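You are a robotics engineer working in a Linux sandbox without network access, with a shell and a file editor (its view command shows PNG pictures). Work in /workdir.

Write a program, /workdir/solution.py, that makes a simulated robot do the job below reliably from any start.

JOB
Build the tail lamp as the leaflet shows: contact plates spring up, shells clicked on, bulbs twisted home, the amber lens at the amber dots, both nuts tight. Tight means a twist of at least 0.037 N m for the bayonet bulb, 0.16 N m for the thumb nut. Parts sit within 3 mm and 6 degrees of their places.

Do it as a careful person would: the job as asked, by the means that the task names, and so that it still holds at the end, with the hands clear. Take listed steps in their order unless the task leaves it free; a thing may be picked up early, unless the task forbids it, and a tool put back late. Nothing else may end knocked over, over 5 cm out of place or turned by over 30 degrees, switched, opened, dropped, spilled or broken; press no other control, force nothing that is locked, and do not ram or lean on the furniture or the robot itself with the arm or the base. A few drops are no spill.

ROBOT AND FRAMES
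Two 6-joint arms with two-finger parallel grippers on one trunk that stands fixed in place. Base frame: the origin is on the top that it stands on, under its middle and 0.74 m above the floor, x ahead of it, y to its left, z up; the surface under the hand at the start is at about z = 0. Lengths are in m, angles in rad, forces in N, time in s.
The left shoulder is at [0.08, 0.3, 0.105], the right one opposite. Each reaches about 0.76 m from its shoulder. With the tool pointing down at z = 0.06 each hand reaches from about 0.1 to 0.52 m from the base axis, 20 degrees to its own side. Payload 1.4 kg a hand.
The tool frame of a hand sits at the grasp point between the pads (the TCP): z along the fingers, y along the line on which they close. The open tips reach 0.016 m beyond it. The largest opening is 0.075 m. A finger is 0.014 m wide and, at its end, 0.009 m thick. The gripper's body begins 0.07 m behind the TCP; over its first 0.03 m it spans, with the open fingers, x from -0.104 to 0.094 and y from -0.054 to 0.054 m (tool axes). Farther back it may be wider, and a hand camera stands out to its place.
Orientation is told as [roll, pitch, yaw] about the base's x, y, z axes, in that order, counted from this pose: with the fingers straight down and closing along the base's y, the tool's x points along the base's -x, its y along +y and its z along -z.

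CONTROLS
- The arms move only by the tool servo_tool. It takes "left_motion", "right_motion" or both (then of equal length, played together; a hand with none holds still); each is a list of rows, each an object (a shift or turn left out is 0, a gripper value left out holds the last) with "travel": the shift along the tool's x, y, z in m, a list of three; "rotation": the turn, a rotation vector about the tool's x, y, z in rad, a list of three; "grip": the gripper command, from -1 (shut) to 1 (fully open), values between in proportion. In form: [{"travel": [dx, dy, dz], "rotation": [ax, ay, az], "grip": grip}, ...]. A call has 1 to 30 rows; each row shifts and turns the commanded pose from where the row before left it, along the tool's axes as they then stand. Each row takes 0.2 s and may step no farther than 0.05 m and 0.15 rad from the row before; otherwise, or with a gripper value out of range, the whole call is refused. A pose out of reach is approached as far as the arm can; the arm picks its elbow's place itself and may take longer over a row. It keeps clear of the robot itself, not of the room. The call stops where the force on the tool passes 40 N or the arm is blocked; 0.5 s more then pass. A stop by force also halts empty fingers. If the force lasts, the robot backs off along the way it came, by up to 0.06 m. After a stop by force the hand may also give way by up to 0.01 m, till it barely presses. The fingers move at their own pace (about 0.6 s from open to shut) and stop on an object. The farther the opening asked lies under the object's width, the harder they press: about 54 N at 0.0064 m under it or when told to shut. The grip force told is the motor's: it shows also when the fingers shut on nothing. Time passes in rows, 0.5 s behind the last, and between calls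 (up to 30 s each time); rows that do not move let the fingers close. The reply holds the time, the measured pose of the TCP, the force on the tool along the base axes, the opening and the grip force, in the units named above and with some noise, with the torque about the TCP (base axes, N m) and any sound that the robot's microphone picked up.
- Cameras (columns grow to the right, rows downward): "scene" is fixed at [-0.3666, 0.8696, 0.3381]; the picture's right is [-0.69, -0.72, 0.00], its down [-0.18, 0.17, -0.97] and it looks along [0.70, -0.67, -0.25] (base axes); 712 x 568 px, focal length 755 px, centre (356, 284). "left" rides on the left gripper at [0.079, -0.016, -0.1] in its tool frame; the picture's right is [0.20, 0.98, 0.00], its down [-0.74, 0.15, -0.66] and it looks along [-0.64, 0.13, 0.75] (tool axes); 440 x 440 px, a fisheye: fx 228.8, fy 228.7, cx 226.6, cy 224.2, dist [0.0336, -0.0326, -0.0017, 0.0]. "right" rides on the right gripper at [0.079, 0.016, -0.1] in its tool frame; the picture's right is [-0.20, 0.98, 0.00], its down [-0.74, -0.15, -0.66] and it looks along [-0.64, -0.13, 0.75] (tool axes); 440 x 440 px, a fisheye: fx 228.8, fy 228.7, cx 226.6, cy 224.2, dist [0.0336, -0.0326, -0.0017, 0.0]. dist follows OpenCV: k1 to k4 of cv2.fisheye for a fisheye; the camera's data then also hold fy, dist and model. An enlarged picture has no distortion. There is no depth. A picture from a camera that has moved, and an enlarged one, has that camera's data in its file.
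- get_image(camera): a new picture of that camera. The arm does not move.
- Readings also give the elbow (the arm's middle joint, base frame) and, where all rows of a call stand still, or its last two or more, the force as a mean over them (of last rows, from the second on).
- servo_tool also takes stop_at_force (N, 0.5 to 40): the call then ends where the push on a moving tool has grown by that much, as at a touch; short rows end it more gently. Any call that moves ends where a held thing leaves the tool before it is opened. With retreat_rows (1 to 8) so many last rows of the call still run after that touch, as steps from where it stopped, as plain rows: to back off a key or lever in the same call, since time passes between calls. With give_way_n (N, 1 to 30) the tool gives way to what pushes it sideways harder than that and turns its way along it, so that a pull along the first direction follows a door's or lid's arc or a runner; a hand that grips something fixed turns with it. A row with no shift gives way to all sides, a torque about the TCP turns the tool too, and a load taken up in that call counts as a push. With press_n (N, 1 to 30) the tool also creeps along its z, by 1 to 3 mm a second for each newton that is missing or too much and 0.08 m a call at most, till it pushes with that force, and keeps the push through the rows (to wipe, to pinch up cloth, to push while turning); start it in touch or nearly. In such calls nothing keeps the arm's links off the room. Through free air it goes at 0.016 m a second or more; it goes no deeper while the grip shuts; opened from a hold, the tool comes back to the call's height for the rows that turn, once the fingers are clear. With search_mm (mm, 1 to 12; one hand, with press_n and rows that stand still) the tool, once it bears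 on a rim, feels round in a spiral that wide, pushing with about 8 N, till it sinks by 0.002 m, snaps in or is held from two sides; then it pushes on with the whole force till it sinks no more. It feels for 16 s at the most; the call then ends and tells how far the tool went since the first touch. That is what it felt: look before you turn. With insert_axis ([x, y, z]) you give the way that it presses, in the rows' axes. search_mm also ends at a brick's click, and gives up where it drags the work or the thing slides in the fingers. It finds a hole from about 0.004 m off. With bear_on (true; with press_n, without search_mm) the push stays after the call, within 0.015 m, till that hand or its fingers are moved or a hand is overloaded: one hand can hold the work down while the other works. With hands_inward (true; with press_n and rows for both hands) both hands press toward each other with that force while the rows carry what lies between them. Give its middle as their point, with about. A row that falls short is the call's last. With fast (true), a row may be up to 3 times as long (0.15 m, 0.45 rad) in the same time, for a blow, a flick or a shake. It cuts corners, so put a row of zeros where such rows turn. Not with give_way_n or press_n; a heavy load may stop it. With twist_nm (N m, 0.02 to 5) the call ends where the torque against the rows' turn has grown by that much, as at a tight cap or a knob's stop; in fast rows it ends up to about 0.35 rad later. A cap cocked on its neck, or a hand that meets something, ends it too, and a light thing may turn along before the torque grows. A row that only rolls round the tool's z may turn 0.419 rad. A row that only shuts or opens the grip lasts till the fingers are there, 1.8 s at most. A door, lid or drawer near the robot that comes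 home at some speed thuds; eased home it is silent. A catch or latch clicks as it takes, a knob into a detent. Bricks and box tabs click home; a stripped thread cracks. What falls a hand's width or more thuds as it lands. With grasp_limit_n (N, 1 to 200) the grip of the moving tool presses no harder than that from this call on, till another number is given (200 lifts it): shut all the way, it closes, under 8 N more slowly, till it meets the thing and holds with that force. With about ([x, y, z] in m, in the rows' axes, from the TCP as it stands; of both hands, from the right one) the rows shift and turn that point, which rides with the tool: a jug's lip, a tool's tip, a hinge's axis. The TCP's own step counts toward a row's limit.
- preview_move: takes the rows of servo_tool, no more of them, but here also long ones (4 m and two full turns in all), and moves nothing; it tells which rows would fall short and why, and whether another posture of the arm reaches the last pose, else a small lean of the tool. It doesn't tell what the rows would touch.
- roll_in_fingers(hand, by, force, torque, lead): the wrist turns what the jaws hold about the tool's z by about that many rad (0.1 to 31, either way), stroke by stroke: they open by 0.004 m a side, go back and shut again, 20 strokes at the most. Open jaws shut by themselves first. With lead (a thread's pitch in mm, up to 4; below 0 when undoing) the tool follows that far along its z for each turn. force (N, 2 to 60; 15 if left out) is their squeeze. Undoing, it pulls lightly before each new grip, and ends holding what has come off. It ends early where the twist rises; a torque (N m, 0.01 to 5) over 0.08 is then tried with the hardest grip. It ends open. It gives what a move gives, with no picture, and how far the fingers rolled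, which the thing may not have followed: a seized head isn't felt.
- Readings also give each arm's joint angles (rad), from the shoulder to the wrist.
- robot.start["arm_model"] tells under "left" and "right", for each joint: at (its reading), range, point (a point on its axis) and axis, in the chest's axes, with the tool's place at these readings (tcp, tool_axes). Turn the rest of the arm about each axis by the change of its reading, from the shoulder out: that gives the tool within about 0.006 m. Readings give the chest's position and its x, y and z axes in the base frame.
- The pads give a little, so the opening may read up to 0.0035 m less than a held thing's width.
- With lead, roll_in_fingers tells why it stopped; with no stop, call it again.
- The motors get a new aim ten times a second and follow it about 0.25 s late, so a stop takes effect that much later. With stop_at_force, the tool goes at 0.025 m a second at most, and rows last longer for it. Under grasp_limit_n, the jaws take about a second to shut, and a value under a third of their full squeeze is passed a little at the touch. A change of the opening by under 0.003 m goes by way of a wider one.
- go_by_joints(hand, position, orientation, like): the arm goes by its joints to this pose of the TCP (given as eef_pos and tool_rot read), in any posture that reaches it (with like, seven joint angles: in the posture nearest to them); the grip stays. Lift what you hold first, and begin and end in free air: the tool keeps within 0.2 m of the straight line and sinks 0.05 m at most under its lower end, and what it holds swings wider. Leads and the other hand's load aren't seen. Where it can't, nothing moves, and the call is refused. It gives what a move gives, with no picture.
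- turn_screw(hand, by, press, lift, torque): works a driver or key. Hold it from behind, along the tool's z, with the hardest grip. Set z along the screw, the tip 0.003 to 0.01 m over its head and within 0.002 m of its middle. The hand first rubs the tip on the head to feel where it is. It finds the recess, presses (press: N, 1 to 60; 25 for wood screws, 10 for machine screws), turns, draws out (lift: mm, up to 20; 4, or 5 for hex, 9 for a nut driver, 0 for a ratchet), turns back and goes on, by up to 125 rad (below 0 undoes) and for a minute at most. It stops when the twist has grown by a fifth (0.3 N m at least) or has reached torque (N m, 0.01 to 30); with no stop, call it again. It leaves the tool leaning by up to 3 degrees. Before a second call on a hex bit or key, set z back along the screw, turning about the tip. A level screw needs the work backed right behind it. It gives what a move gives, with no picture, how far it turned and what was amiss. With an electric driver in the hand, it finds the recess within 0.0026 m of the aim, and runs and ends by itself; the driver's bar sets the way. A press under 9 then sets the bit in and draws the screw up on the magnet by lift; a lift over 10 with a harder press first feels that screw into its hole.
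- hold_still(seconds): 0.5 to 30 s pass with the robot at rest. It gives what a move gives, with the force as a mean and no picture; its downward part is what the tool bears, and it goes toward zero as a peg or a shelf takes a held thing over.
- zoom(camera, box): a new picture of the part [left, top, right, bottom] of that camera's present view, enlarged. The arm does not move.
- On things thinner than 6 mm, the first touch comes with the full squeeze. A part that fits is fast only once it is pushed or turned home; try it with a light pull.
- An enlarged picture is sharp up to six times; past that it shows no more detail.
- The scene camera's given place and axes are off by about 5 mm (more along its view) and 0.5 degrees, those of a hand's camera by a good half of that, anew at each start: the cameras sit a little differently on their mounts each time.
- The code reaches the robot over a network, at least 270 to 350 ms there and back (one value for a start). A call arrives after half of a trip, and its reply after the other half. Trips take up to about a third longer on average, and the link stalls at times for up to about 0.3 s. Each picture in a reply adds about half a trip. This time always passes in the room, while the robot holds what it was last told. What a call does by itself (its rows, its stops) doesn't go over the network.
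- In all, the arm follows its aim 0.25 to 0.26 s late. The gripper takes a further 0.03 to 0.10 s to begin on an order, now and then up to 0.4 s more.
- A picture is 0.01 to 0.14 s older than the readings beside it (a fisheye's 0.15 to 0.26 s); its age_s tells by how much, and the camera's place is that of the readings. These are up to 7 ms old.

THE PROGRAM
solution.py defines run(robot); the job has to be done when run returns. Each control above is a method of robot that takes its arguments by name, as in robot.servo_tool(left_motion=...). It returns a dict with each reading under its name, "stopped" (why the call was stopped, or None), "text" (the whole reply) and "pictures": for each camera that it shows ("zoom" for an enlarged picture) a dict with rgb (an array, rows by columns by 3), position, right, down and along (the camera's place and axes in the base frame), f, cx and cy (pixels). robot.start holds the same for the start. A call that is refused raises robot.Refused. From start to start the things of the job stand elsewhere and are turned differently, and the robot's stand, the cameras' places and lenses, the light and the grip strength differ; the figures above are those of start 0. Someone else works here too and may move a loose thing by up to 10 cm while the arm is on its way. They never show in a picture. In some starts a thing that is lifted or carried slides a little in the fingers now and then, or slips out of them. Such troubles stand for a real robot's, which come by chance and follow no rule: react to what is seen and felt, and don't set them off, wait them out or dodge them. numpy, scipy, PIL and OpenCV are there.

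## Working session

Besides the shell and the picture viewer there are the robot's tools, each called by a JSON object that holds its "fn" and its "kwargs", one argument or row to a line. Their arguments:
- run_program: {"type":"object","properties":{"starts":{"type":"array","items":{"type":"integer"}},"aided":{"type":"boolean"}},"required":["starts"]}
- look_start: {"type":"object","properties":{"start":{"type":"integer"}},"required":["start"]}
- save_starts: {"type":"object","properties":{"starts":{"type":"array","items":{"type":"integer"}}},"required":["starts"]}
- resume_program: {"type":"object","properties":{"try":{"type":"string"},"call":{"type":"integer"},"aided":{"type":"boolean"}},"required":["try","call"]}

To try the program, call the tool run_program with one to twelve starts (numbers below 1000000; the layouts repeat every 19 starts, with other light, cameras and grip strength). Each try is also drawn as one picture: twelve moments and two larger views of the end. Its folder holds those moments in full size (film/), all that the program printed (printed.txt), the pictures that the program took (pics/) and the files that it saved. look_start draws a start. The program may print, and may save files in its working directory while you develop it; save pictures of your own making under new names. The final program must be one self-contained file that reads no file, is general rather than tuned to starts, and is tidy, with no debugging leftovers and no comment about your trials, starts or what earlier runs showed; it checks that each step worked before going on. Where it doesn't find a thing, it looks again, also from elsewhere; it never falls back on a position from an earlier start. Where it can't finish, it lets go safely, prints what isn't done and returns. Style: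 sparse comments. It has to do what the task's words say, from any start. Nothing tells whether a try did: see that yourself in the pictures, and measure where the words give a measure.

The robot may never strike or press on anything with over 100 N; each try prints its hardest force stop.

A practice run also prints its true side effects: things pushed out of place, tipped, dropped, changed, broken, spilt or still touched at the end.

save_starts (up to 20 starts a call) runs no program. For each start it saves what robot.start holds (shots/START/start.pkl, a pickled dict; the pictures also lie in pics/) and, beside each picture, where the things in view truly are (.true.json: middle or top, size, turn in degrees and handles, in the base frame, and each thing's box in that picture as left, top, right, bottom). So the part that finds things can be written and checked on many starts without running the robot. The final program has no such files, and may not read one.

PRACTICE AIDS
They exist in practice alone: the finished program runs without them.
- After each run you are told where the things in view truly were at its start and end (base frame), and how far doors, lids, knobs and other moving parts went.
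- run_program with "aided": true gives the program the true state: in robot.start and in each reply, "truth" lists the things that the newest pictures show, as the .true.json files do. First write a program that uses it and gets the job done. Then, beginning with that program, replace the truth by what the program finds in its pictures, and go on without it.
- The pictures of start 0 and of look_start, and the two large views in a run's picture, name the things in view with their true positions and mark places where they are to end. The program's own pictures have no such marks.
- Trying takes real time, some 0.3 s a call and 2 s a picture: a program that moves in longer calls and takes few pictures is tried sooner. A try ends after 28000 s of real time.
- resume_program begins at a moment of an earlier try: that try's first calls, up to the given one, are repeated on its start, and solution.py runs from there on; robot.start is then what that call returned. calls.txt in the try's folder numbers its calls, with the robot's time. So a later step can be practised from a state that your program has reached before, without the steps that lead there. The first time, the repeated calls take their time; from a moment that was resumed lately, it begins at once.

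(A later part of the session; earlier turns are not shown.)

```bash
cd /workdir && ls && wc -l src/*.py && cat dev/m101.py
```

```text
__pycache__
dev
ev.sh
lg.sh
mk.sh
mont.py
old
pics
q.sh
runs
shots
solution.py
src
start0
tab.py
   100 src/a_base.py
   225 src/b_vision.py
   221 src/c_models.py
   101 src/d_kinds.py
    71 src/e_kin.py
    82 src/f_belief.py
   288 src/g_arm.py
   175 src/h_plan.py
   105 src/i_cell.py
   210 src/j_survey.py
   163 src/k_examine.py
   124 src/l_handle.py
   279 src/m_fit.py
    97 src/n_job.py
  2241 total
s=open('/workdir/dev/m100.py').read();exec(s[:s.index('for run in sys.argv')])
run='037_start88';c=ck(run+'/ck_bulb-66.pkl');t=[t for t in c.things if t.kind is AMBER][0];t.sure=True
a,v=put_at(c,run,387,'left');a.opening=.0444;a.held=t
d=pickle.load(open(f'/workdir/runs/{run}/fit/387_lens.pkl','rb'));t.pose=Pose(d[2],d[3]);a.grasp=a.tool.inv@t.pose
q0=a.q;put_at(c,run,389,'left');T=a.tool;T=T.shifted(c.seat(AMBER,66).p+EZ*.064-(T@a.grasp).p);a.q=q0
print(go(a,T))
put_at(c,run,399,'left');G=a.tool;put_at(c,run,393,'left');print(go(a,G))
put_at(c,run,393,'left');body=a.body();room=c.room(t);print(np.vstack(BULB.solids())[:,2].max(),len(a.body())-len(hull(.04)),[len(s) for s in LENS.solids()])
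for dr,h in itertools.product((0,.5),(.075,.1,.13)):
    p=a.route(G,h,body,dr);pts=np.array([a.belief.tool(a.hand,q)(body) for q in p]);way=np.r_[0,np.cumsum(norm(np.diff(flat(pts[:,0]),axis=0)))]
    g=np.min([room.gaps(pts).min(1),room.wrist_gaps(a.link,p),a.link.elbow_room(p,a.opening)],0)
    print(dr,h,' '.join('%d/%d:%d'%(w*1000,P[:,2].min()*1000,x*1000) for w,x,P in zip(way,g,pts)))
```

```bash
cd /workdir && cat src/g_arm.py
```

```text
# ---------------------------------------------------------------- one arm

class Failed(Exception):
    """A step that did not work out."""


# How far each joint trails its command, and how far a pressing hand creeps in a row for each newton.
FRICTION = np.radians([0.05, 0.17, 0.17, 0.4, 0.48, 0.5])
CREEP = 0.3 * MM


def hull(opening):
    """Points on the fingers, the gripper's body and its camera, in the tool frame."""
    cuts = [(16, -7, 9), (5, -31, 9), (-4, -38, 13), (-13, -46, 17), (-24, -54, 21), (-35, -63, 26), (-48, -80, 32), (-62, -102, 38)]
    finger = np.array([(7, 0, 16)] + [point for z, back, thick in cuts for point in
                                      ((7, thick, z), (back / 2, thick, z), (back, thick, z), (back, 0, z))]) * MM + EY * opening / 2
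    camera = np.vstack([block((60, 0, -130), (100, 22, -102)), np.array([(88, 0, -92), (88, 22, -92)]) * MM])
    rim = np.vstack([np.linspace((-100, 6, 0), (-100, 54, 0), 5), np.linspace((-100, 54, 0), (9, 54, 0), 9)[1:], (9, 27, 0)])
    side = np.vstack([finger, (rim - EZ * 70) * MM, (rim[::2] - EZ * 100) * MM, camera])
    return np.vstack([side, side * [1, -1, 1]])


def between(a, b, count):
    step = b.minus(a)
    return [a.moved(step * (i + 1) / count) for i in range(count)]


def read_pose(reply, hand):
    return Pose(Rotation.from_euler("xyz", reply[hand + "_tool_rot"]).as_matrix() @ TOOL_DOWN, reply[hand + "_eef_pos"])


class Arm:
    """Moves and looks in true coordinates. read and aim are the tool's pose as the motors tell it and are told it;
    lead is how far the aim has lately had to lie beyond the reading."""

    def __init__(self, cell, hand, start):
        self.cell, self.hand, self.belief = cell, hand, cell.belief
        self.link = self.belief.links[hand]
        self.read = self.aim = read_pose(start, hand)
        self.lead, self.heading = np.zeros(6), 0.0
        self.q = self.link.joints(self.read.R, self.read.p)
        self.lens = View(start["pictures"][hand])
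        self.held = self.grasp = self.table = None
        self.parked, self.push = False, 0.0
        self.update(start)

    def update(self, reply):
        if self.hand + "_eef_pos" in reply:
            self.opening, self.angles = reply[self.hand + "_grip_width"], list(reply[self.hand + "_joint angles"])
            self.push = reply[self.hand + "_wrist_force"][2]
            self.is_at(read_pose(reply, self.hand))

    def is_at(self, read):
        q = self.link.joints(read.R, read.p)
        if np.isfinite(q).all():
            if np.abs(q - self.q).max() > 0.1 * DEG:
                self.belief.forget(self.hand, np.abs(q - self.q))
            self.read, self.q = read, q

    @property
    def tool(self):
        return self.belief.tool(self.hand, self.q)

    def joints(self, R, p):
        return self.belief.joints(self.hand, R, p)

    def as_read(self, pose):
        q = self.joints(pose.R, pose.p)
        if not np.isfinite(q).all():
            raise Failed("a pose is out of reach")
        return self.link.pose(q)

    def body(self):
        """Points on the gripper and on what it holds, in the tool frame."""
        load = [self.grasp(solid) for solid in self.held.model.solids()] if self.held else []
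        return np.vstack([hull(self.opening)] + [points[::3] for points in load])

    # Moving

    def play(self, aims, grip=None, **options):
        """Commands a series of poses as read; tells whether a twist or a search ended the move."""
        rows = []
        for a, b in zip([self.aim] + aims, aims):
            step = a.inv @ b
            parts = [a] + between(a, b, int(max(norm(step.p) / 0.049, norm(unrot(step.R)) / 0.148)) + 1)
            moves = [c.inv @ d for c, d in zip(parts, parts[1:])]
            rows += [{"travel": move.p.round(7).tolist(), "rotation": unrot(move.R).round(7).tolist()} for move in moves]
        if grip is not None:
            rows[0]["grip"] = float(np.clip(2 * grip / OPENING - 1, -1, 1))
        for i in range(0, len(rows), 30):
            reply = self.cell.call("servo_tool", **{self.hand + "_motion": rows[i:i + 30]}, **options)
            if reply["stopped"] or "out of reach" in reply["text"]:
                self.relax()
                if re.search("twist|torque|it sank|held from two|drag|slid", reply["stopped"] or ""):
                    return True
                miss = aims[-1].minus(self.read)
                if reply["stopped"] or norm(miss[:3]) > 4 * MM or norm(miss[3:]) > 3 * DEG:
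                    raise Failed(f"the {self.hand} hand did not get where it was sent")
                return False
        self.aim = aims[-1]
        if "press_n" in options:
            self.relax()
        return False

    def relax(self):
        """Makes the present pose the commanded one, which takes the push off what the hand touches."""
        self.aim = self.read
        orientation = Rotation.from_matrix(self.read.R @ TOOL_DOWN).as_euler("xyz").tolist()
        with contextlib.suppress(Failed):
            self.cell.call("go_by_joints", hand=self.hand, position=self.read.p.tolist(), orientation=orientation,
                           like=self.angles)

    def grip(self, opening, **options):
        self.play([self.aim], opening, **options)

    def steer(self, path, grip=None, free=True, **options):
        """Along joint angles from the present ones on, each joint led by as much as its friction holds it back."""
        if not np.isfinite(path).all():
            raise Failed("a pose is out of reach")
        path = np.clip(path, self.link.limits[:, 0] + 1.3 * DEG, self.link.limits[:, 1] - 1.3 * DEG)
        padded = np.vstack([path[0], path, path[-1]])
        way = np.tanh((padded[3:] - padded[:-3]) / (0.08 * DEG))
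        aims = [self.link.pose(q).moved(self.lead) for q in path[1:] + FRICTION * way]
        ended = self.play([self.aim] * (grip is not None) + aims + aims[-1:] * 2, grip, **options)
        if free:
            most = np.repeat([3.5 * MM, 0.7 * DEG], 3)
            self.lead = np.clip(self.lead + 0.6 * np.clip(self.link.pose(path[-1]).minus(self.read), -most, most), -most, most)
        return ended

    def trace(self, poses, **options):
        poses = stack(poses)
        return self.steer(np.vstack([self.q, self.joints(poses.R, poses.p)]), **options)

    def line(self, *goals, step=0.012, **options):
        """Straight from pose to pose."""
        poses = [self.tool]
        for goal in goals:
            change = goal.minus(poses[-1])
            poses += between(poses[-1], goal, int(max(norm(change[:3]) / step, norm(change[3:]) / (8 * step))) + 1)
        self.trace(poses[1:], **options)

    def settle(self, goal, aim=0.8 * MM):
        """Down to a pose, and down to it anew while the tool ends up beside it."""
        for within in (aim, aim, 4 * MM):
            self.line(goal.shifted(EZ * 4 * MM), goal, step=3 * MM)
            if norm(goal.minus(self.tool)[:2]) < within:
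                return
        raise Failed(f"the {self.hand} hand did not get where it was sent")

    def pushing(self, force):
        """The options of a move that keeps pushing straight down."""
        down = unit(self.as_read(self.tool.shifted(-EZ * 0.01)).p - self.read.p)
        return dict(press_n=force, insert_axis=(down @ self.aim.R).tolist())

    def press(self, force, depth=0.0, sway=0.0):
        """Creeps down by up to depth till the hand bears on something, swaying along ever new lines and rocking with it."""
        count = 5 + int(depth / (CREEP * force))
        beat = np.arange(1, 1 + (count + 3) // 4 * 4) * np.pi / 4
        self.heading += 2.0
        lines = self.heading + beat // np.pi * 0.8
        shifts = np.sin(beat)[:, None] * np.c_[np.cos(lines), np.sin(lines), 0 * lines]
        rocks = 10 * np.sin(np.outer(beat, [0.5, 0.75, 1.25])) * np.sign(np.sin(self.heading))
        self.play([self.aim.moved(sway * step) for step in np.c_[shifts, rocks]], **self.pushing(force))

    def seek(self, force, radius):
        """Feels round for the hole under what the hand holds."""
        self.play([self.aim] * 20, search_mm=radius, **self.pushing(force))

    def raised(self, pose, height, body):
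        """Joints that hold the body above a height over this pose, leaning outward as far as the wrist needs,
        and drawn away from the shoulder if it is near."""
        out = flat(pose.p - self.link.base)
        R = rot(np.cross(unit(out), EZ) * np.arange(0, 75, 1.5)[:, None] * DEG) @ pose.R
        rise = np.maximum(height - (R[:, 2] @ body.T).min(1) - pose.p[2], 0)[:, None]
        away = np.maximum(np.minimum(1.5 * np.minimum(rise, height - 0.04), 0.17 - norm(out)), 0)
        q = self.joints(R, pose.p + EZ * rise + unit(out) * away)
        margin = self.link.margin(q)
        return q[np.argmax(np.minimum(margin, 2 * DEG))]

    def route(self, goal, height, body, drawn_in):
        """Joints that climb to a height, draw the arm in, swing it round, stretch it out and come down."""
        def climb(pose):
            foot = pose(body)[:, 2].min()
            return [self.raised(pose, h, body) for h in np.r_[np.arange(foot, height, 0.012), height]]
        up, down = climb(self.tool), climb(goal)
        corners = np.array([up[-1], up[-1], down[-1], down[-1]])
        corners[1:3, 1:4] += drawn_in * (np.radians([0, 95, 85]) - corners[1:3, 1:4])
        over = np.vstack([np.linspace(a, b, int(np.nan_to_num(np.abs(b - a).max()) / (2.5 * DEG)) + 3)
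                          for a, b in zip(corners, corners[1:])])
        return np.array(up + [self.raised(self.belief.tool(self.hand, q), height, body) for q in over] + down[::-1])

    def travel(self, goal, grip=None):
        """Up, over and down to a pose with the narrower opening, on the lowest way that soon gets clear of everything."""
        if grip is not None and grip < self.opening - 3 * MM:
            self.grip(grip)
        body, room, routes = self.body(), self.cell.room(self.held), []
        for drawn_in, height in itertools.product((0, 0.5, 1), (0.075, 0.1, 0.13, 0.17)):
            path = self.route(goal, height, body, drawn_in)
            if np.isfinite(path).all():
                points = np.array([self.belief.tool(self.hand, q)(body) for q in path])
                gaps = np.min([room.gaps(points).min(1), room.wrist_gaps(self.link, path),
                               self.link.elbow_room(path, self.opening)], 0)
                way = np.r_[0, np.cumsum(norm(np.diff(flat(points[:, 0]), axis=0)))]
                wanted = np.minimum(np.minimum(gaps[0] + 0.4 * way, gaps[-1] + 0.4 * (way[-1] - way)), 0.015)
                short = np.maximum(wanted - gaps, 0)
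                if gaps.min() > min(gaps[0], gaps[-1], 0) - 3 * MM:
                    routes.append((short.max() + 10 * short @ np.gradient(way) + 0.003 * (height + way[-1]), path))
                    if short.max() < 3 * MM:
                        break
        if not routes:
            raise Failed("there is no clear way to a pose")
        self.follow(min(routes, key=lambda route: route[0])[1])
        if grip is not None and grip > self.opening + 3 * MM:
            self.grip(grip)

    def follow(self, path):
        poses = [self.link.pose(q) for q in path]
        moves = np.array([b.minus(a) for a, b in zip(poses, poses[1:])])
        pace = 0.03 if self.held else 0.04
        rows = np.r_[0, np.cumsum(np.maximum(norm(moves[:, :3]) / pace, norm(moves[:, 3:]) / 0.135) + 1e-6)]
        count = int(rows[-1]) + 3
        marks = np.cumsum(np.minimum(np.minimum(np.arange(count), np.arange(count)[::-1]) + 1, 2))
        at = marks / marks[-1] * rows[-1]
        self.steer(np.vstack([self.q, np.column_stack([np.interp(at, rows, joint) for joint in path.T])]))

    # Looking

    def view(self, picture):
        view = View(picture)
        self.is_at(view.told @ self.belief.mounts[self.hand].inv)
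        view.q, view.hand, view.opening = self.q, self.hand, self.opening
        view.pose = self.belief.camera(self.hand, self.q)
        return view

    def look(self):
        return self.view(self.cell.call("get_image", camera=self.hand)["pictures"][self.hand])

    def zoom(self, points, margin=8 * MM):
        self.lens.pose = self.belief.camera(self.hand, self.q)
        u = self.lens.pixels(points)
        half = max(np.ptp(u, axis=0).max() / 2 + margin * self.lens.scale(points.mean(0)), self.lens.size[0] / 12)
        half = min(half, self.lens.size.min() / 2)
        middle = np.clip((u.min(0) + u.max(0)) / 2, half, self.lens.size - half)
        box = np.round(np.r_[middle - half, middle + half]).astype(int).tolist()
        return self.view(self.cell.call("zoom", camera=self.hand, box=box)["pictures"]["zoom"])

    def unblocked(self, view, but=None):
        """A view from where the camera is now believed to be, without the gripper and the things other than but."""
        tool = self.belief.tool(self.hand, view.q)
        view.pose = tool @ self.belief.mount(self.hand)
        solids = [tool(solid) for solid in Fingers(view.opening).solids()]
        for thing in self.cell.things:
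            pose = tool @ self.grasp if thing is self.held else thing.pose
            nearer = but is None or norm(pose.p - view.pose.p) < norm(but.pose.p - view.pose.p) - 0.02
            if thing.sure and thing is not but and nearer:
                solids += [pose(solid) for solid in thing.model.solids()]
        return view.behind(solids)

    def calibrate(self, view, model, thing, least, share=0.55):
        """Fits a thing whose pose follows from the filter's state, and lets the filter learn from it."""
        H = self.belief.slopes(self.hand, view.q, thing)
        pose, doubt = thing(self.belief.x), self.belief.doubt(H)
        sigma = np.sqrt(np.diag(doubt))
        fit = locate(view, model, pose, np.linalg.inv(doubt), np.clip(3.5 * sigma[:3].max(), 4 * MM, 0.07),
                     2 * sigma[2], min(2.5 * sigma[5], 10 * DEG))
        change = fit.pose.minus(pose)
        good = fit.count > least and fit.share > max(share, np.interp(norm(change[:3]), (2 * MM, 4 * MM), (0, 0.8)))
        if good:
            self.belief.absorb(H, change, fit.info)
        return good

    def sight_lamp(self, view=None, least=25):
        """Calibrates on the lamp; where much of it should show but does not fit, with more doubt in the filter."""
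        view, before = self.unblocked(view or self.look()), self.belief.P
        if self.calibrate(view, LAMP, self.belief.lamp, least):
            return True
        if len(in_picture(view, LAMP, self.belief.lamp())[0]) > 100:
            self.belief.loosen()
            if self.calibrate(view, LAMP, self.belief.lamp, 90, 0.85):
                return True
            self.belief.P = before
        return False

    def sight_fingers(self, view):
        view.pose = self.belief.camera(self.hand, view.q)
        return self.calibrate(view, Fingers(view.opening), lambda x: self.belief.tool(self.hand, view.q, x), 70)
```

```bash
cd /workdir && cat dev/m100.py; time timeout 250 python3 dev/m101.py; cat dev/sub.py; cat mk.sh ev.sh q.sh
```

```text
exec(open('/workdir/dev/off.py').read())
import sys,time,textwrap
s=open('/tmp/g_old.py').read();exec(textwrap.dedent(s[s.index('    def travel('):s.index('    def follow(')]).replace('def travel','def old'));new=Arm.travel
Arm.grip=lambda s,o,**k:setattr(s,'opening',o)
_route=Arm.route;K={}
def route(s,goal,h,body,d):
    p=_route(s,goal,h,body,d);K[id(p)]=(h,d,p);return p
Arm.route=route
def follow(s,p): s.last=p
Arm.follow=follow
def go(a,goal,grip=None):
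    r=[]
    for f in(old,new):
        t=time.time()
        try: f(a,goal,grip)
        except Failed: r.append('none');continue
        p=a.last;h,d,_=K[id(p)];room=a.cell.room(a.held);body=a.body();pts=np.array([a.belief.tool(a.hand,q)(body) for q in p])
        way=np.r_[0,np.cumsum(norm(np.diff(flat(pts[:,0]),axis=0)))];mid=(way>.025)&(way<way[-1]-.025)
        g=room.gaps(pts).min(1)[mid].min() if mid.any() else .099;e=a.link.elbow_room(p,a.opening).min()
        r.append('%d%s(%d,%d)'%(h*100,'d'*int(d*2),g*1000,e*1000))
    if r[-1]!='none': a.q=a.last[-1];a.read=a.aim=a.link.pose(a.q)
    return r[0] if r[0]==r[1] else '>'.join(r)
for run in sys.argv[1:]:
    fs=sorted(glob.glob(f'/workdir/runs/{run}/ck_*.pkl'),key=lambda f:pickle.load(open(f,'rb'))['n']);o=[]
    for f in fs:
        if 'survey' in f: continue
        c=ck(f[len('/workdir/runs/'):]);kind=next((k for k in KINDS if empty_places(c,k)),None)
        if not kind: continue
        t,y=choose(c,kind)
        if t is None or kind not in (AMBER,RED,WHITE,FRAME,SOCKET): continue
        t.kind=kind
        if kind is not FRAME: t.pose=Pose(p=flat(t.middle))
        try:
            a,tool=c.viewpoint(t.middle,.08);r=[go(a,tool,OPENING)];m=find_move(c,t,c.seat(kind,y));a=m.arm
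            r.append(go(a,above(a,t.pose@m.hold,t.top+.015),m.opening));a.held,a.grasp,a.opening=t,m.hold.inv,m.grasp.width
            T=(t.pose@m.hold).shifted(EZ*.022);a.q=a.joints(T.R,T.p)
            if m.final:
                F=FITTERS.get(t.model,Fitter)(m,y);h=F.fitting.halts[0];r.append(go(a,above(a,F.tool(h-.01).shifted(-EX*.09*(kind is FRAME)),h)))
            else: r.append(go(a,(m.goal@m.hold).shifted(EZ*.02)))
        except Failed as e: r.append('X')
        o.append(kind.name.split()[-1][:2]+' '+' '.join(x for x in r if '>' in x or x in('none','X') or r is None))
    print(run[4:],' | '.join(o),flush=True)
7(11,176)>13(13,124)
7(8,250)
0.03657 140 [40, 40, 40, 40, 40, 40, 40, 40, 40, 40]
0 0.075 0/57:-5 0/69:-5 0/75:7 0/75:7 0/75:7 0/75:7 0/75:7 20/75:14 40/75:8 61/76:12 80/76:30 100/76:48 119/75:42 138/75:36 138/75:36 138/75:36 138/75:36 138/75:36 138/74:36 138/62:36 138/50:36 138/38:36 138/26:36 138/14:31
0 0.1 0/57:-5 0/69:-5 0/81:12 0/93:22 0/99:27 0/99:27 0/99:27 0/99:27 0/99:27 18/100:38 35/100:37 53/101:37 70/101:44 88/101:52 105/101:47 121/100:41 138/100:36 138/100:36 138/100:36 138/100:36 138/100:36 138/98:36 138/86:36 138/74:36 138/62:36 138/50:36 138/38:36 138/26:36 138/14:31
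0 0.13 0/57:-5 0/69:-5 0/81:12 0/93:22 0/105:32 0/117:32 0/129:32 0/129:32 0/129:32 0/129:32 0/129:32 0/129:32 18/130:39 35/130:43 53/131:48 70/131:55 88/131:52 105/131:47 121/130:41 138/129:36 138/129:36 138/129:36 138/129:36 138/129:36 138/122:36 138/110:36 138/98:36 138/86:36 138/74:36 138/62:36 138/50:36 138/38:36 138/26:36 138/14:31
0.5 0.075 0/57:-5 0/69:-5 0/75:7 0/75:7 13/75:11 26/75:11 40/75:3 53/75:15 67/75:26 82/75:38 96/75:46 111/75:47 126/75:50 141/75:52 156/75:54 156/75:54 170/75:54 183/75:50 196/75:46 209/75:42 222/75:38 234/75:34 247/75:30 247/75:30 258/75:30 270/75:30 281/75:29 293/75:30 304/75:30 315/75:32 326/75:32 337/75:32 348/75:33 359/75:35 369/75:36 369/75:36 369/74:36 369/62:36 369/50:36 369/38:36 369/26:36 369/14:31
0.5 0.1 0/57:-5 0/69:-5 0/81:12 0/93:22 0/99:27 0/99:27 14/100:33 29/100:33 44/100:31 59/100:41 75/100:43 91/100:45 107/100:47 123/100:48 140/100:50 156/100:54 156/100:54 170/100:54 183/100:50 197/100:46 210/100:42 222/100:39 235/100:34 247/100:30 247/100:30 260/100:30 272/100:29 285/100:30 298/100:30 310/100:31 322/100:31 334/100:32 346/100:33 358/100:35 370/100:36 370/100:36 370/98:36 370/86:36 370/74:36 370/62:36 370/50:36 370/38:36 370/26:36 370/14:31
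0.5 0.13 0/57:-5 0/69:-5 0/81:12 0/93:22 0/105:32 0/117:32 0/129:32 0/129:32 0/129:32 15/129:35 32/129:37 48/129:39 66/129:41 83/129:43 101/129:46 119/129:48 137/129:50 156/129:54 156/129:54 169/129:54 183/129:50 196/129:46 209/129:42 222/129:38 234/129:34 247/129:30 247/129:30 263/129:30 278/129:30 294/129:31 310/129:31 325/129:32 340/129:32 355/129:35 369/129:36 369/129:36 369/122:36 369/110:36 369/98:36 369/86:36 369/74:36 369/62:36 369/50:36 369/38:36 369/26:36 369/14:31
def sub(path,a,b):
    path='/workdir/src/'+path if '/' not in path else path
    s=open(path).read();assert s.count(a)==1,(path,a,s.count(a));open(path,'w').write(s.replace(a,b))
def between(path,a,b,new):
    path='/workdir/src/'+path if '/' not in path else path
    s=open(path).read();i=s.index(a);j=s.index(b,i) if b else len(s);open(path,'w').write(s[:i]+new+s[j:])
#!/bin/sh
cd /workdir; cat src/[a-z]_*.py dev/rec.py "$@" > solution.py; python3 -m py_compile solution.py
#!/bin/sh
# ev.sh RUN FROM TO : events only
W=${W:-170} ./lg.sh $1 $2 $3 | grep -E '>>|##|FAILED|STOPPED|recognised|heard|Error' | grep -vE "${X:->> look|>> LEFT}" | sed -e 's/toolx \[[^]]*\]//'
#!/bin/sh
# q.sh RUN FROM TO : log with one fit line per call
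W=${W:-140} ./lg.sh $1 $2 $3 | grep -v "sync\|checkpoint" | awk '{k=$1 $2 $3; if(!($2=="fit" && k==last))print; last=k}'
real	0m8.360s
user	0m7.496s
sys	0m1.005s
```

```bash
cd /workdir && cat src/h_plan.py src/i_cell.py
```

```text
# ---------------------------------------------------------------- planning

class Room:
    """Distances to all that stands on the table, below zero inside it, from a map of heights.
    Tall things are mapped least exactly, so distances to them count a third."""
    CELL, LEVEL, CORNER, SHAPE = 3 * MM, 5 * MM, np.array([-0.15, -0.96]), (640, 320)

    def __init__(self, heights):
        layers, blocked, above = [], None, np.float32(1)
        for level in np.arange(0, 0.15, self.LEVEL):
            free = np.uint8(heights <= level + MM)
            if blocked is None or (free != blocked).any():
                outside, inside = (cv2.distanceTransform(mask, cv2.DIST_L2, 5) for mask in (free, 1 - free))
                blocked, distance = free, (outside - np.maximum(inside - 1, 0)) * self.CELL
            above = np.minimum(distance, np.maximum(above, 0) + self.LEVEL)
            layers.append(above)
        tall = cv2.distanceTransform(np.uint8(heights < 0.133), cv2.DIST_L2, 5) * self.CELL
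        self.field = np.minimum(np.array(layers) - self.CELL / 2, tall / 3)
        self.near = cv2.dilate(heights, np.ones((29, 29)))

    @classmethod
    def cells(cls, points):
        return (points[..., :2] - cls.CORNER) / cls.CELL

    @classmethod
    def index(cls, points):
        i = np.clip(np.nan_to_num(np.round(cls.cells(points))), 0, np.array(cls.SHAPE[::-1]) - 1).astype(int)
        return i[..., 1], i[..., 0]

    @classmethod
    def under(cls, corners):
        mask = np.zeros(cls.SHAPE, np.uint8)
        return cv2.fillConvexPoly(mask, cv2.convexHull(np.int32(np.round(cls.cells(corners) * 8))), 1, shift=3) > 0

    @classmethod
    def add(cls, heights, corners):
        np.maximum(heights, corners[:, 2].max(), out=heights, where=cls.under(corners))

    def gaps(self, points):
        level = np.clip(np.nan_to_num(points[..., 2]) / self.LEVEL, 0, len(self.field) - 1).astype(int)
        return self.field[(level, *self.index(points))]

    def wrist_gaps(self, link, q):
        """How far the wrist's motors are above what stands near them."""
        _, _, points, axes = link.chain(q)
        motors = np.stack([points[..., 3, :], points[..., 4, :], points[..., 4, :] + 0.06 * axes[..., 4, :]], -2)
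        return (motors[..., 2] - 0.045 - self.near[self.index(motors)]).min(-1)


def strain(arm, room, tools, opening, lift, berth=2 * MM):
    """The costs of tool poses that are reached from lift above: infinite where out of reach or in something's way."""
    cost = np.full(tools.p.shape[:-1], np.inf)
    corners = hull(opening)
    tips = corners[:, 2] > 0
    floor = tools.R[..., 2, :] @ corners.T + tools.p[..., 2:] - 5 * MM * ~tips
    left = (floor.min(-1) > 0) & (tools.z[..., 2] < -0.4) & (norm(flat(tools.p) - arm.link.base * [1, -1, 1]) > 0.2)
    low, high = (arm.joints(tools.R[left], tools.p[left] + EZ * up) for up in (0, lift))
    margin = np.minimum(arm.link.margin(low), arm.link.margin(high))
    reached = margin > 2 * DEG
    left[left], q, margin = reached, low[reached], margin[reached]
    own = np.minimum(arm.link.elbow_room(q, opening), arm.link.elbow_room(high[reached], opening))
    points = corners @ tools.R[left].transpose(0, 2, 1) + tools.p[left][:, None]
    gap = np.minimum(room.gaps(points) - berth * ~tips, np.where(tips, own[:, None], floor[left] + 3 * MM)).min(1)
    cost[left] = (3 * np.exp(-margin / (4 * DEG)) + 4 * np.exp(-gap / (4 * MM)) + 0.05 * q[:, 5] ** 2
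                  + np.where((gap > 1 * MM) & (room.wrist_gaps(arm.link, q) > 0), 0, np.inf))
    return cost


def opened(grasp, slack=10 * MM):
    return min(grasp.width + slack, OPENING)


def best_pick(arm, room, thing, grasp):
    """The cheapest way to take a thing with one of a grasp's spins: cost, tool pose in its frame, and opening."""
    spins = turns(grasp.spins if thing.upright else min(grasp.spins, 2)) @ grasp.pose
    tools = thing.pose @ spins
    doubts = sum(3 * np.exp(((tools.R * R).sum((1, 2)) - 3) / 0.15) for hand, R in thing.tried if hand == arm.hand)
    options = []
    for slack, extra in ((22 * MM, 0), (11 * MM, 0.7)):
        costs = strain(arm, room, tools, opened(grasp, slack), 0.02) + extra + doubts
        options.append((costs.min(), spins[np.argmin(costs)], opened(grasp, slack)))
    return min(options, key=lambda option: option[0])


def longest_stroke(arm, room, seat, kind):
    """For turning a part clockwise on its seat: the cost, the part's pose to begin at and the angle."""
    goals, grasp = seat @ turns(48)[::-1], kind.grasps[0]
    tools = goals @ grasp.pose
    costs, entries = (strain(arm, room, tools, grasp.width, lift, -3 * MM)
                      for lift in (0.016, kind.fitting.rim - kind.fitting.rest + 0.014))
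    costs[angle(tools.R[..., 0], flat(seat.p - arm.belief.lamp().p)) < kind.twist.aside] = np.inf
    count, start = max((np.argmin(np.roll(costs < 5, -start)) * (entries[start] < 5), start) for start in range(48))
    stroke = min(count - 1, 26) * 2 * np.pi / 48
    return (costs[start] / 3 + (2 / stroke) ** 2 if stroke > 0.5 else np.inf), goals[start], stroke


def best_end(arm, room, kind, seat, grasp):
    """The cheapest way to hold a part on its seat: the cost, the part's pose and how far it can be turned from there."""
    if kind.twist and grasp is kind.grasps[0]:
        return longest_stroke(arm, room, seat, kind)
    if kind.twist or not any(grasp is other for other in kind.grasps):
        return np.inf, seat, 0.0
    goals = seat @ turns(2 if kind is FRAME else 24)
    costs = strain(arm, room, goals @ grasp.pose, opened(grasp), kind.fitting.halts[0] - kind.fitting.rest - 4 * MM)
    return costs.min() + grasp.risk, goals[np.argmin(costs)], 0.0


def ways_to_lie(thing):
    """Poses to let a thing go in, each with the number of the pose it comes to rest in and a cost."""
    def way(R, end, cost=0.0, fall=0):
        return resting(thing.model, R).shifted(EZ * fall * MM), end, cost
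    ways = [way(np.eye(3), 0)]
    if thing.upright and thing.kind is CONTACT and angle(thing.pose.z, EZ) > 6 * DEG:
        ways += [way(rot(axis * a * DEG), 0, 0.5) for axis in (EX, EY) for a in (-20, 20)]
    if not thing.upright:
        heading = unit(flat(thing.pose.R[:, 1 if abs(thing.pose.R[2, 1]) < 0.7 else 0]))
        ways.append(way(np.array([heading, np.cross(EZ, heading), EZ]) @ thing.pose.R, 1))
        if thing.kind is CONTACT:
            ways += [way(rot(axis * k * a * DEG), 0, (a / 45) ** 4 + fall / 4, fall) for axis in (EX, EY) for k in (-1, 1)
                     for a, fall in ((20, 0), (45, 0), (54, 0), (62, 0), (54, 8), (60, 14))]
        elif thing.pose.z[2] < -0.7:
            ways += [way(rot(EY * thing.kind.lying * DEG), 2, fall / 4, fall) for fall in (0, 10)]
    poses, ends, costs = zip(*ways)
    return stack(poses), np.array(ends), np.array(costs)


# hold: the tool's pose in the part's frame; goal: the part's pose when it is let go, on its seat if final.
Move = namedtuple("Move", "cost arm grasp hold opening goal stroke final")


def plan_in_place(arms, room, thing, seat):
    """The move that takes hold of a part that is partly in, as it has to be held on its seat."""
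    moves = []
    for arm, grasp in itertools.product(arms, thing.kind.grasps):
        cost, goal, stroke = best_end(arm, room, thing.kind, seat, grasp)
        moves.append(Move(cost + grasp.cost, arm, grasp, grasp.pose, opened(grasp), goal, stroke, True))
    move = min(moves, key=lambda move: move.cost)
    thing.pose = Pose(turn_onto(EZ, thing.pose.z) @ move.goal.R, thing.pose.p)
    return move


def plan(arms, room, thing, seat, spots):
    """The first move of the cheapest way to the seat; on the way the part may be put down at some of the spots."""
    kind = thing.kind
    if thing.partly_in(seat):
        return plan_in_place(arms, room, thing, seat)
    options = [(arm, grasp) for arm in arms for grasp in kind.grasps + ([] if thing.upright else kind.side_grasps)]
    picks = [best_pick(arm, room, thing, grasp) for arm, grasp in options]
    ends = [best_end(arm, room, kind, seat, grasp) for arm, grasp in options]
    own = np.array([grasp.cost for _, grasp in options])
    to_take, to_end = np.array([pick[0] for pick in picks]) + own, np.array([end[0] for end in ends])

    def move(i, cost, goal, stroke, final):
        (arm, grasp), (_, hold, opening) = options[i], picks[i]
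        return Move(to_take[i] + cost, arm, grasp, hold, opening, goal @ grasp.pose @ hold.inv, stroke, final)
    best = np.argmin(to_take + to_end)
    direct = move(best, *ends[best], True)
    if direct.cost < 5 or len(spots) == 0:
        return direct

    ways, lands, extra = ways_to_lie(thing)
    places = stack([Pose(p=spot) for spot in spots])[:, None] @ turns(18) @ ways[:, None, None]
    handling = np.array([strain(arm, room, places @ grasp.pose, opened(grasp), 0.02) for arm, grasp in options])
    detour = 4 + 3 * (norm(spots - thing.middle) + norm(spots - seat.p) - norm(thing.middle - seat.p))
    to_go = to_end
    for _ in range(3):
        onward = (handling + (own + to_go)[:, None, None, None]).min(0)
        if kind.lying:
            level = np.abs(ways.z[:, 2]) > 0.9
            onward[level] = onward[level].min(-1, keepdims=True)
        total = (handling + onward[lands] + extra[:, None, None] + detour[:, None]).reshape(len(options), -1)
        to_go = np.minimum(to_end, total.min(1))
    best = np.argmin(to_take + total.min(1))
    goal = places[np.unravel_index(np.argmin(total[best]), places.p.shape[:-1])]
    return min(direct, move(best, total[best].min(), goal, 0.0, False), key=lambda option: option.cost)
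# ---------------------------------------------------------------- the robot and its table

GROUND = np.dstack([Room.CORNER + np.dstack(np.meshgrid(*map(np.arange, Room.SHAPE[::-1]))) * Room.CELL, np.zeros(Room.SHAPE)])


class Cell:
    def __init__(self, robot):
        start = robot.start
        links = {hand: Linkage(start["arm_model"][hand], np.array(start["chest position"])) for hand in HANDS}
        mounts = {hand: read_pose(start, hand).inv @ View(start["pictures"][hand]).told for hand in HANDS}
        self.robot, self.belief, self.things, self.sounds = robot, Calibration(links, mounts), [], []
        self.arms = [Arm(self, hand, start) for hand in HANDS]
        self.fixtures, self.bare = np.zeros(Room.SHAPE, np.float32), np.zeros(Room.SHAPE, bool)
        self.robot_parts = [spokes(16) * 0.065 + EZ * 0.04, spokes(16) * 0.04 + EZ]
        for link in links.values():
            self.robot_parts += [link.base + spokes(16) * 0.045 + EZ * 0.13, link.base + block((-42, -106, 0), (42, 106, 28))]

    def call(self, name, **arguments):
        try:
            reply = getattr(self.robot, name)(**arguments)
        except self.robot.Refused as refusal:
            raise Failed(f"a call was refused: {refusal}") from refusal
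        self.sounds += re.findall(r"\b(snap|pop|crack)\b", " ".join(re.findall(r"heard: (.*)", reply["text"])))
        for arm in self.arms:
            arm.update(reply)
        return reply

    def span(self):
        """The range of y that the arms keep to: their own places and the work round the jig."""
        return min(self.belief.lamp().p[1] - 0.62, -0.45), max(self.belief.lamp().p[1] + 0.65, 0.45)

    def is_spurious(self, thing):
        """Whether a thing was seldom seen and the job has no part of its colour left over for it."""
        alike = [other for other in self.things if other.kind.shade == thing.kind.shade and other.votes > thing.votes]
        return thing.votes < 0.5 and len(alike) >= sum(len(kind.places) for kind in KINDS if kind.shade == thing.kind.shade)

    def room(self, without=None):
        heights, lamp = self.fixtures.copy(), self.belief.lamp()
        if without is not None:
            heights[Room.under(without.middle + spokes(12) * min(without.model.radius + 6 * MM, 0.04)) & (heights < 0.02)] = 0
        low, high = self.span()
        heights[(GROUND[..., 1] < low) | (GROUND[..., 1] > high + 0.1)] = 1
        solids = [lamp(block((-52, -165, 0), (52, 165, 8))), lamp(block((-29, -140, 0), (29, 140, 15.5)))]
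        solids += [lamp(block((-3, y - 3, 0), (3, y + 3, 37))) for y in STUDS]
        for thing in self.things:
            if thing is not without and not self.is_spurious(thing):
                solids += [thing.pose(solid) for solid in thing.model.solids()]
        for corners in solids + self.robot_parts:
            Room.add(heights, corners)
        return Room(heights)

    def seat(self, kind, y):
        return self.belief.lamp() @ Pose(p=[0, y * MM, kind.fitting.rest])

    def spots(self, room, thing):
        """Free places on the table where a part can be put down, spread out from it to the lamp and beyond."""
        if thing.kind is FRAME:
            return np.zeros((0, 3))
        free = np.minimum(cv2.distanceTransform(np.uint8(self.bare), cv2.DIST_L2, 5) * Room.CELL, room.field[0])
        reach = np.min([norm(GROUND - arm.link.base) for arm in self.arms], 0)
        worth = np.minimum(free - thing.model.radius, 0.045) * (reach > 0.19) * (reach < 0.5) * (GROUND[..., 0] > 0.12)
        worth -= 0.03 * np.minimum(norm(GROUND - thing.middle), norm(GROUND - self.belief.lamp().p)) * (worth > 0)
        spots = []
        while worth.max() > 0.012 and len(spots) < (40 if thing.upright else 14):
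            spots.append(GROUND.reshape(-1, 3)[worth.argmax()])
            worth[norm(GROUND - spots[-1]) < (0.04 if thing.upright else 0.08)] = 0
        return np.array(spots).reshape(-1, 3)

    def viewpoint(self, target, distance, used=()):
        """An arm and a pose with a clear view of a point, from another side than the camera places used."""
        room, choices = self.room(), []
        for arm in self.arms:
            out = unit(flat(target - arm.link.base))
            tools, costs = [], []
            for turn, lean, ahead in itertools.product(range(-105, 106, 35), range(-20, 61, 10), (0.0, 0.4)):
                R = rot(EZ * np.arctan2(out[1], out[0])) @ rot(-EY * lean * DEG) @ rot(EZ * turn * DEG) @ TOOL_DOWN
                tool = Pose(R, target - R @ unit([0.2 - ahead, 0, 1]) * distance)
                sight = target - tool(self.belief.mounts[arm.hand].p)
                repeat = sum(4 * np.exp(-(angle(sight, target - place) / 0.5) ** 2) for place in used)
                tools.append(tool)
                costs.append(((angle(sight, -EZ) - 0.55) / 0.3) ** 2 + (turn / 90) ** 2 + ahead + repeat
                             + 100 * max(0.08 - tool.p[2], 0) + 3 * norm(flat(target - arm.link.base)) + 0.3 * arm.parked)
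            costs = costs + strain(arm, room, stack(tools), OPENING, 0)
            choices.append((costs.min(), arm, tools[np.argmin(costs)]))
        cost, arm, tool = min(choices, key=lambda choice: choice[0])
        if np.isinf(cost):
            raise Failed("a place cannot be looked at")
        return arm, tool

    def park(self, arm):
        """Folds an arm up, swung as far from the other one as there is room."""
        side, (low, high) = np.sign(arm.link.base[1]), self.span()
        room = min(arm.link.base[1] - low if side < 0 else high - arm.link.base[1], 0.4)
        swing = np.arcsin(np.clip((room - 0.1) / 0.3, 0, 0.95))
        arm.travel(self.belief.tool(arm.hand, np.r_[side * swing, np.radians([-10, 99, 90, 0, 0])]), OPENING)
        arm.parked = True

    def engage(self, arm):
        """Makes way for an arm."""
        for other in self.arms:
            if other is not arm and not other.parked:
                self.park(other)
        arm.parked = False
```

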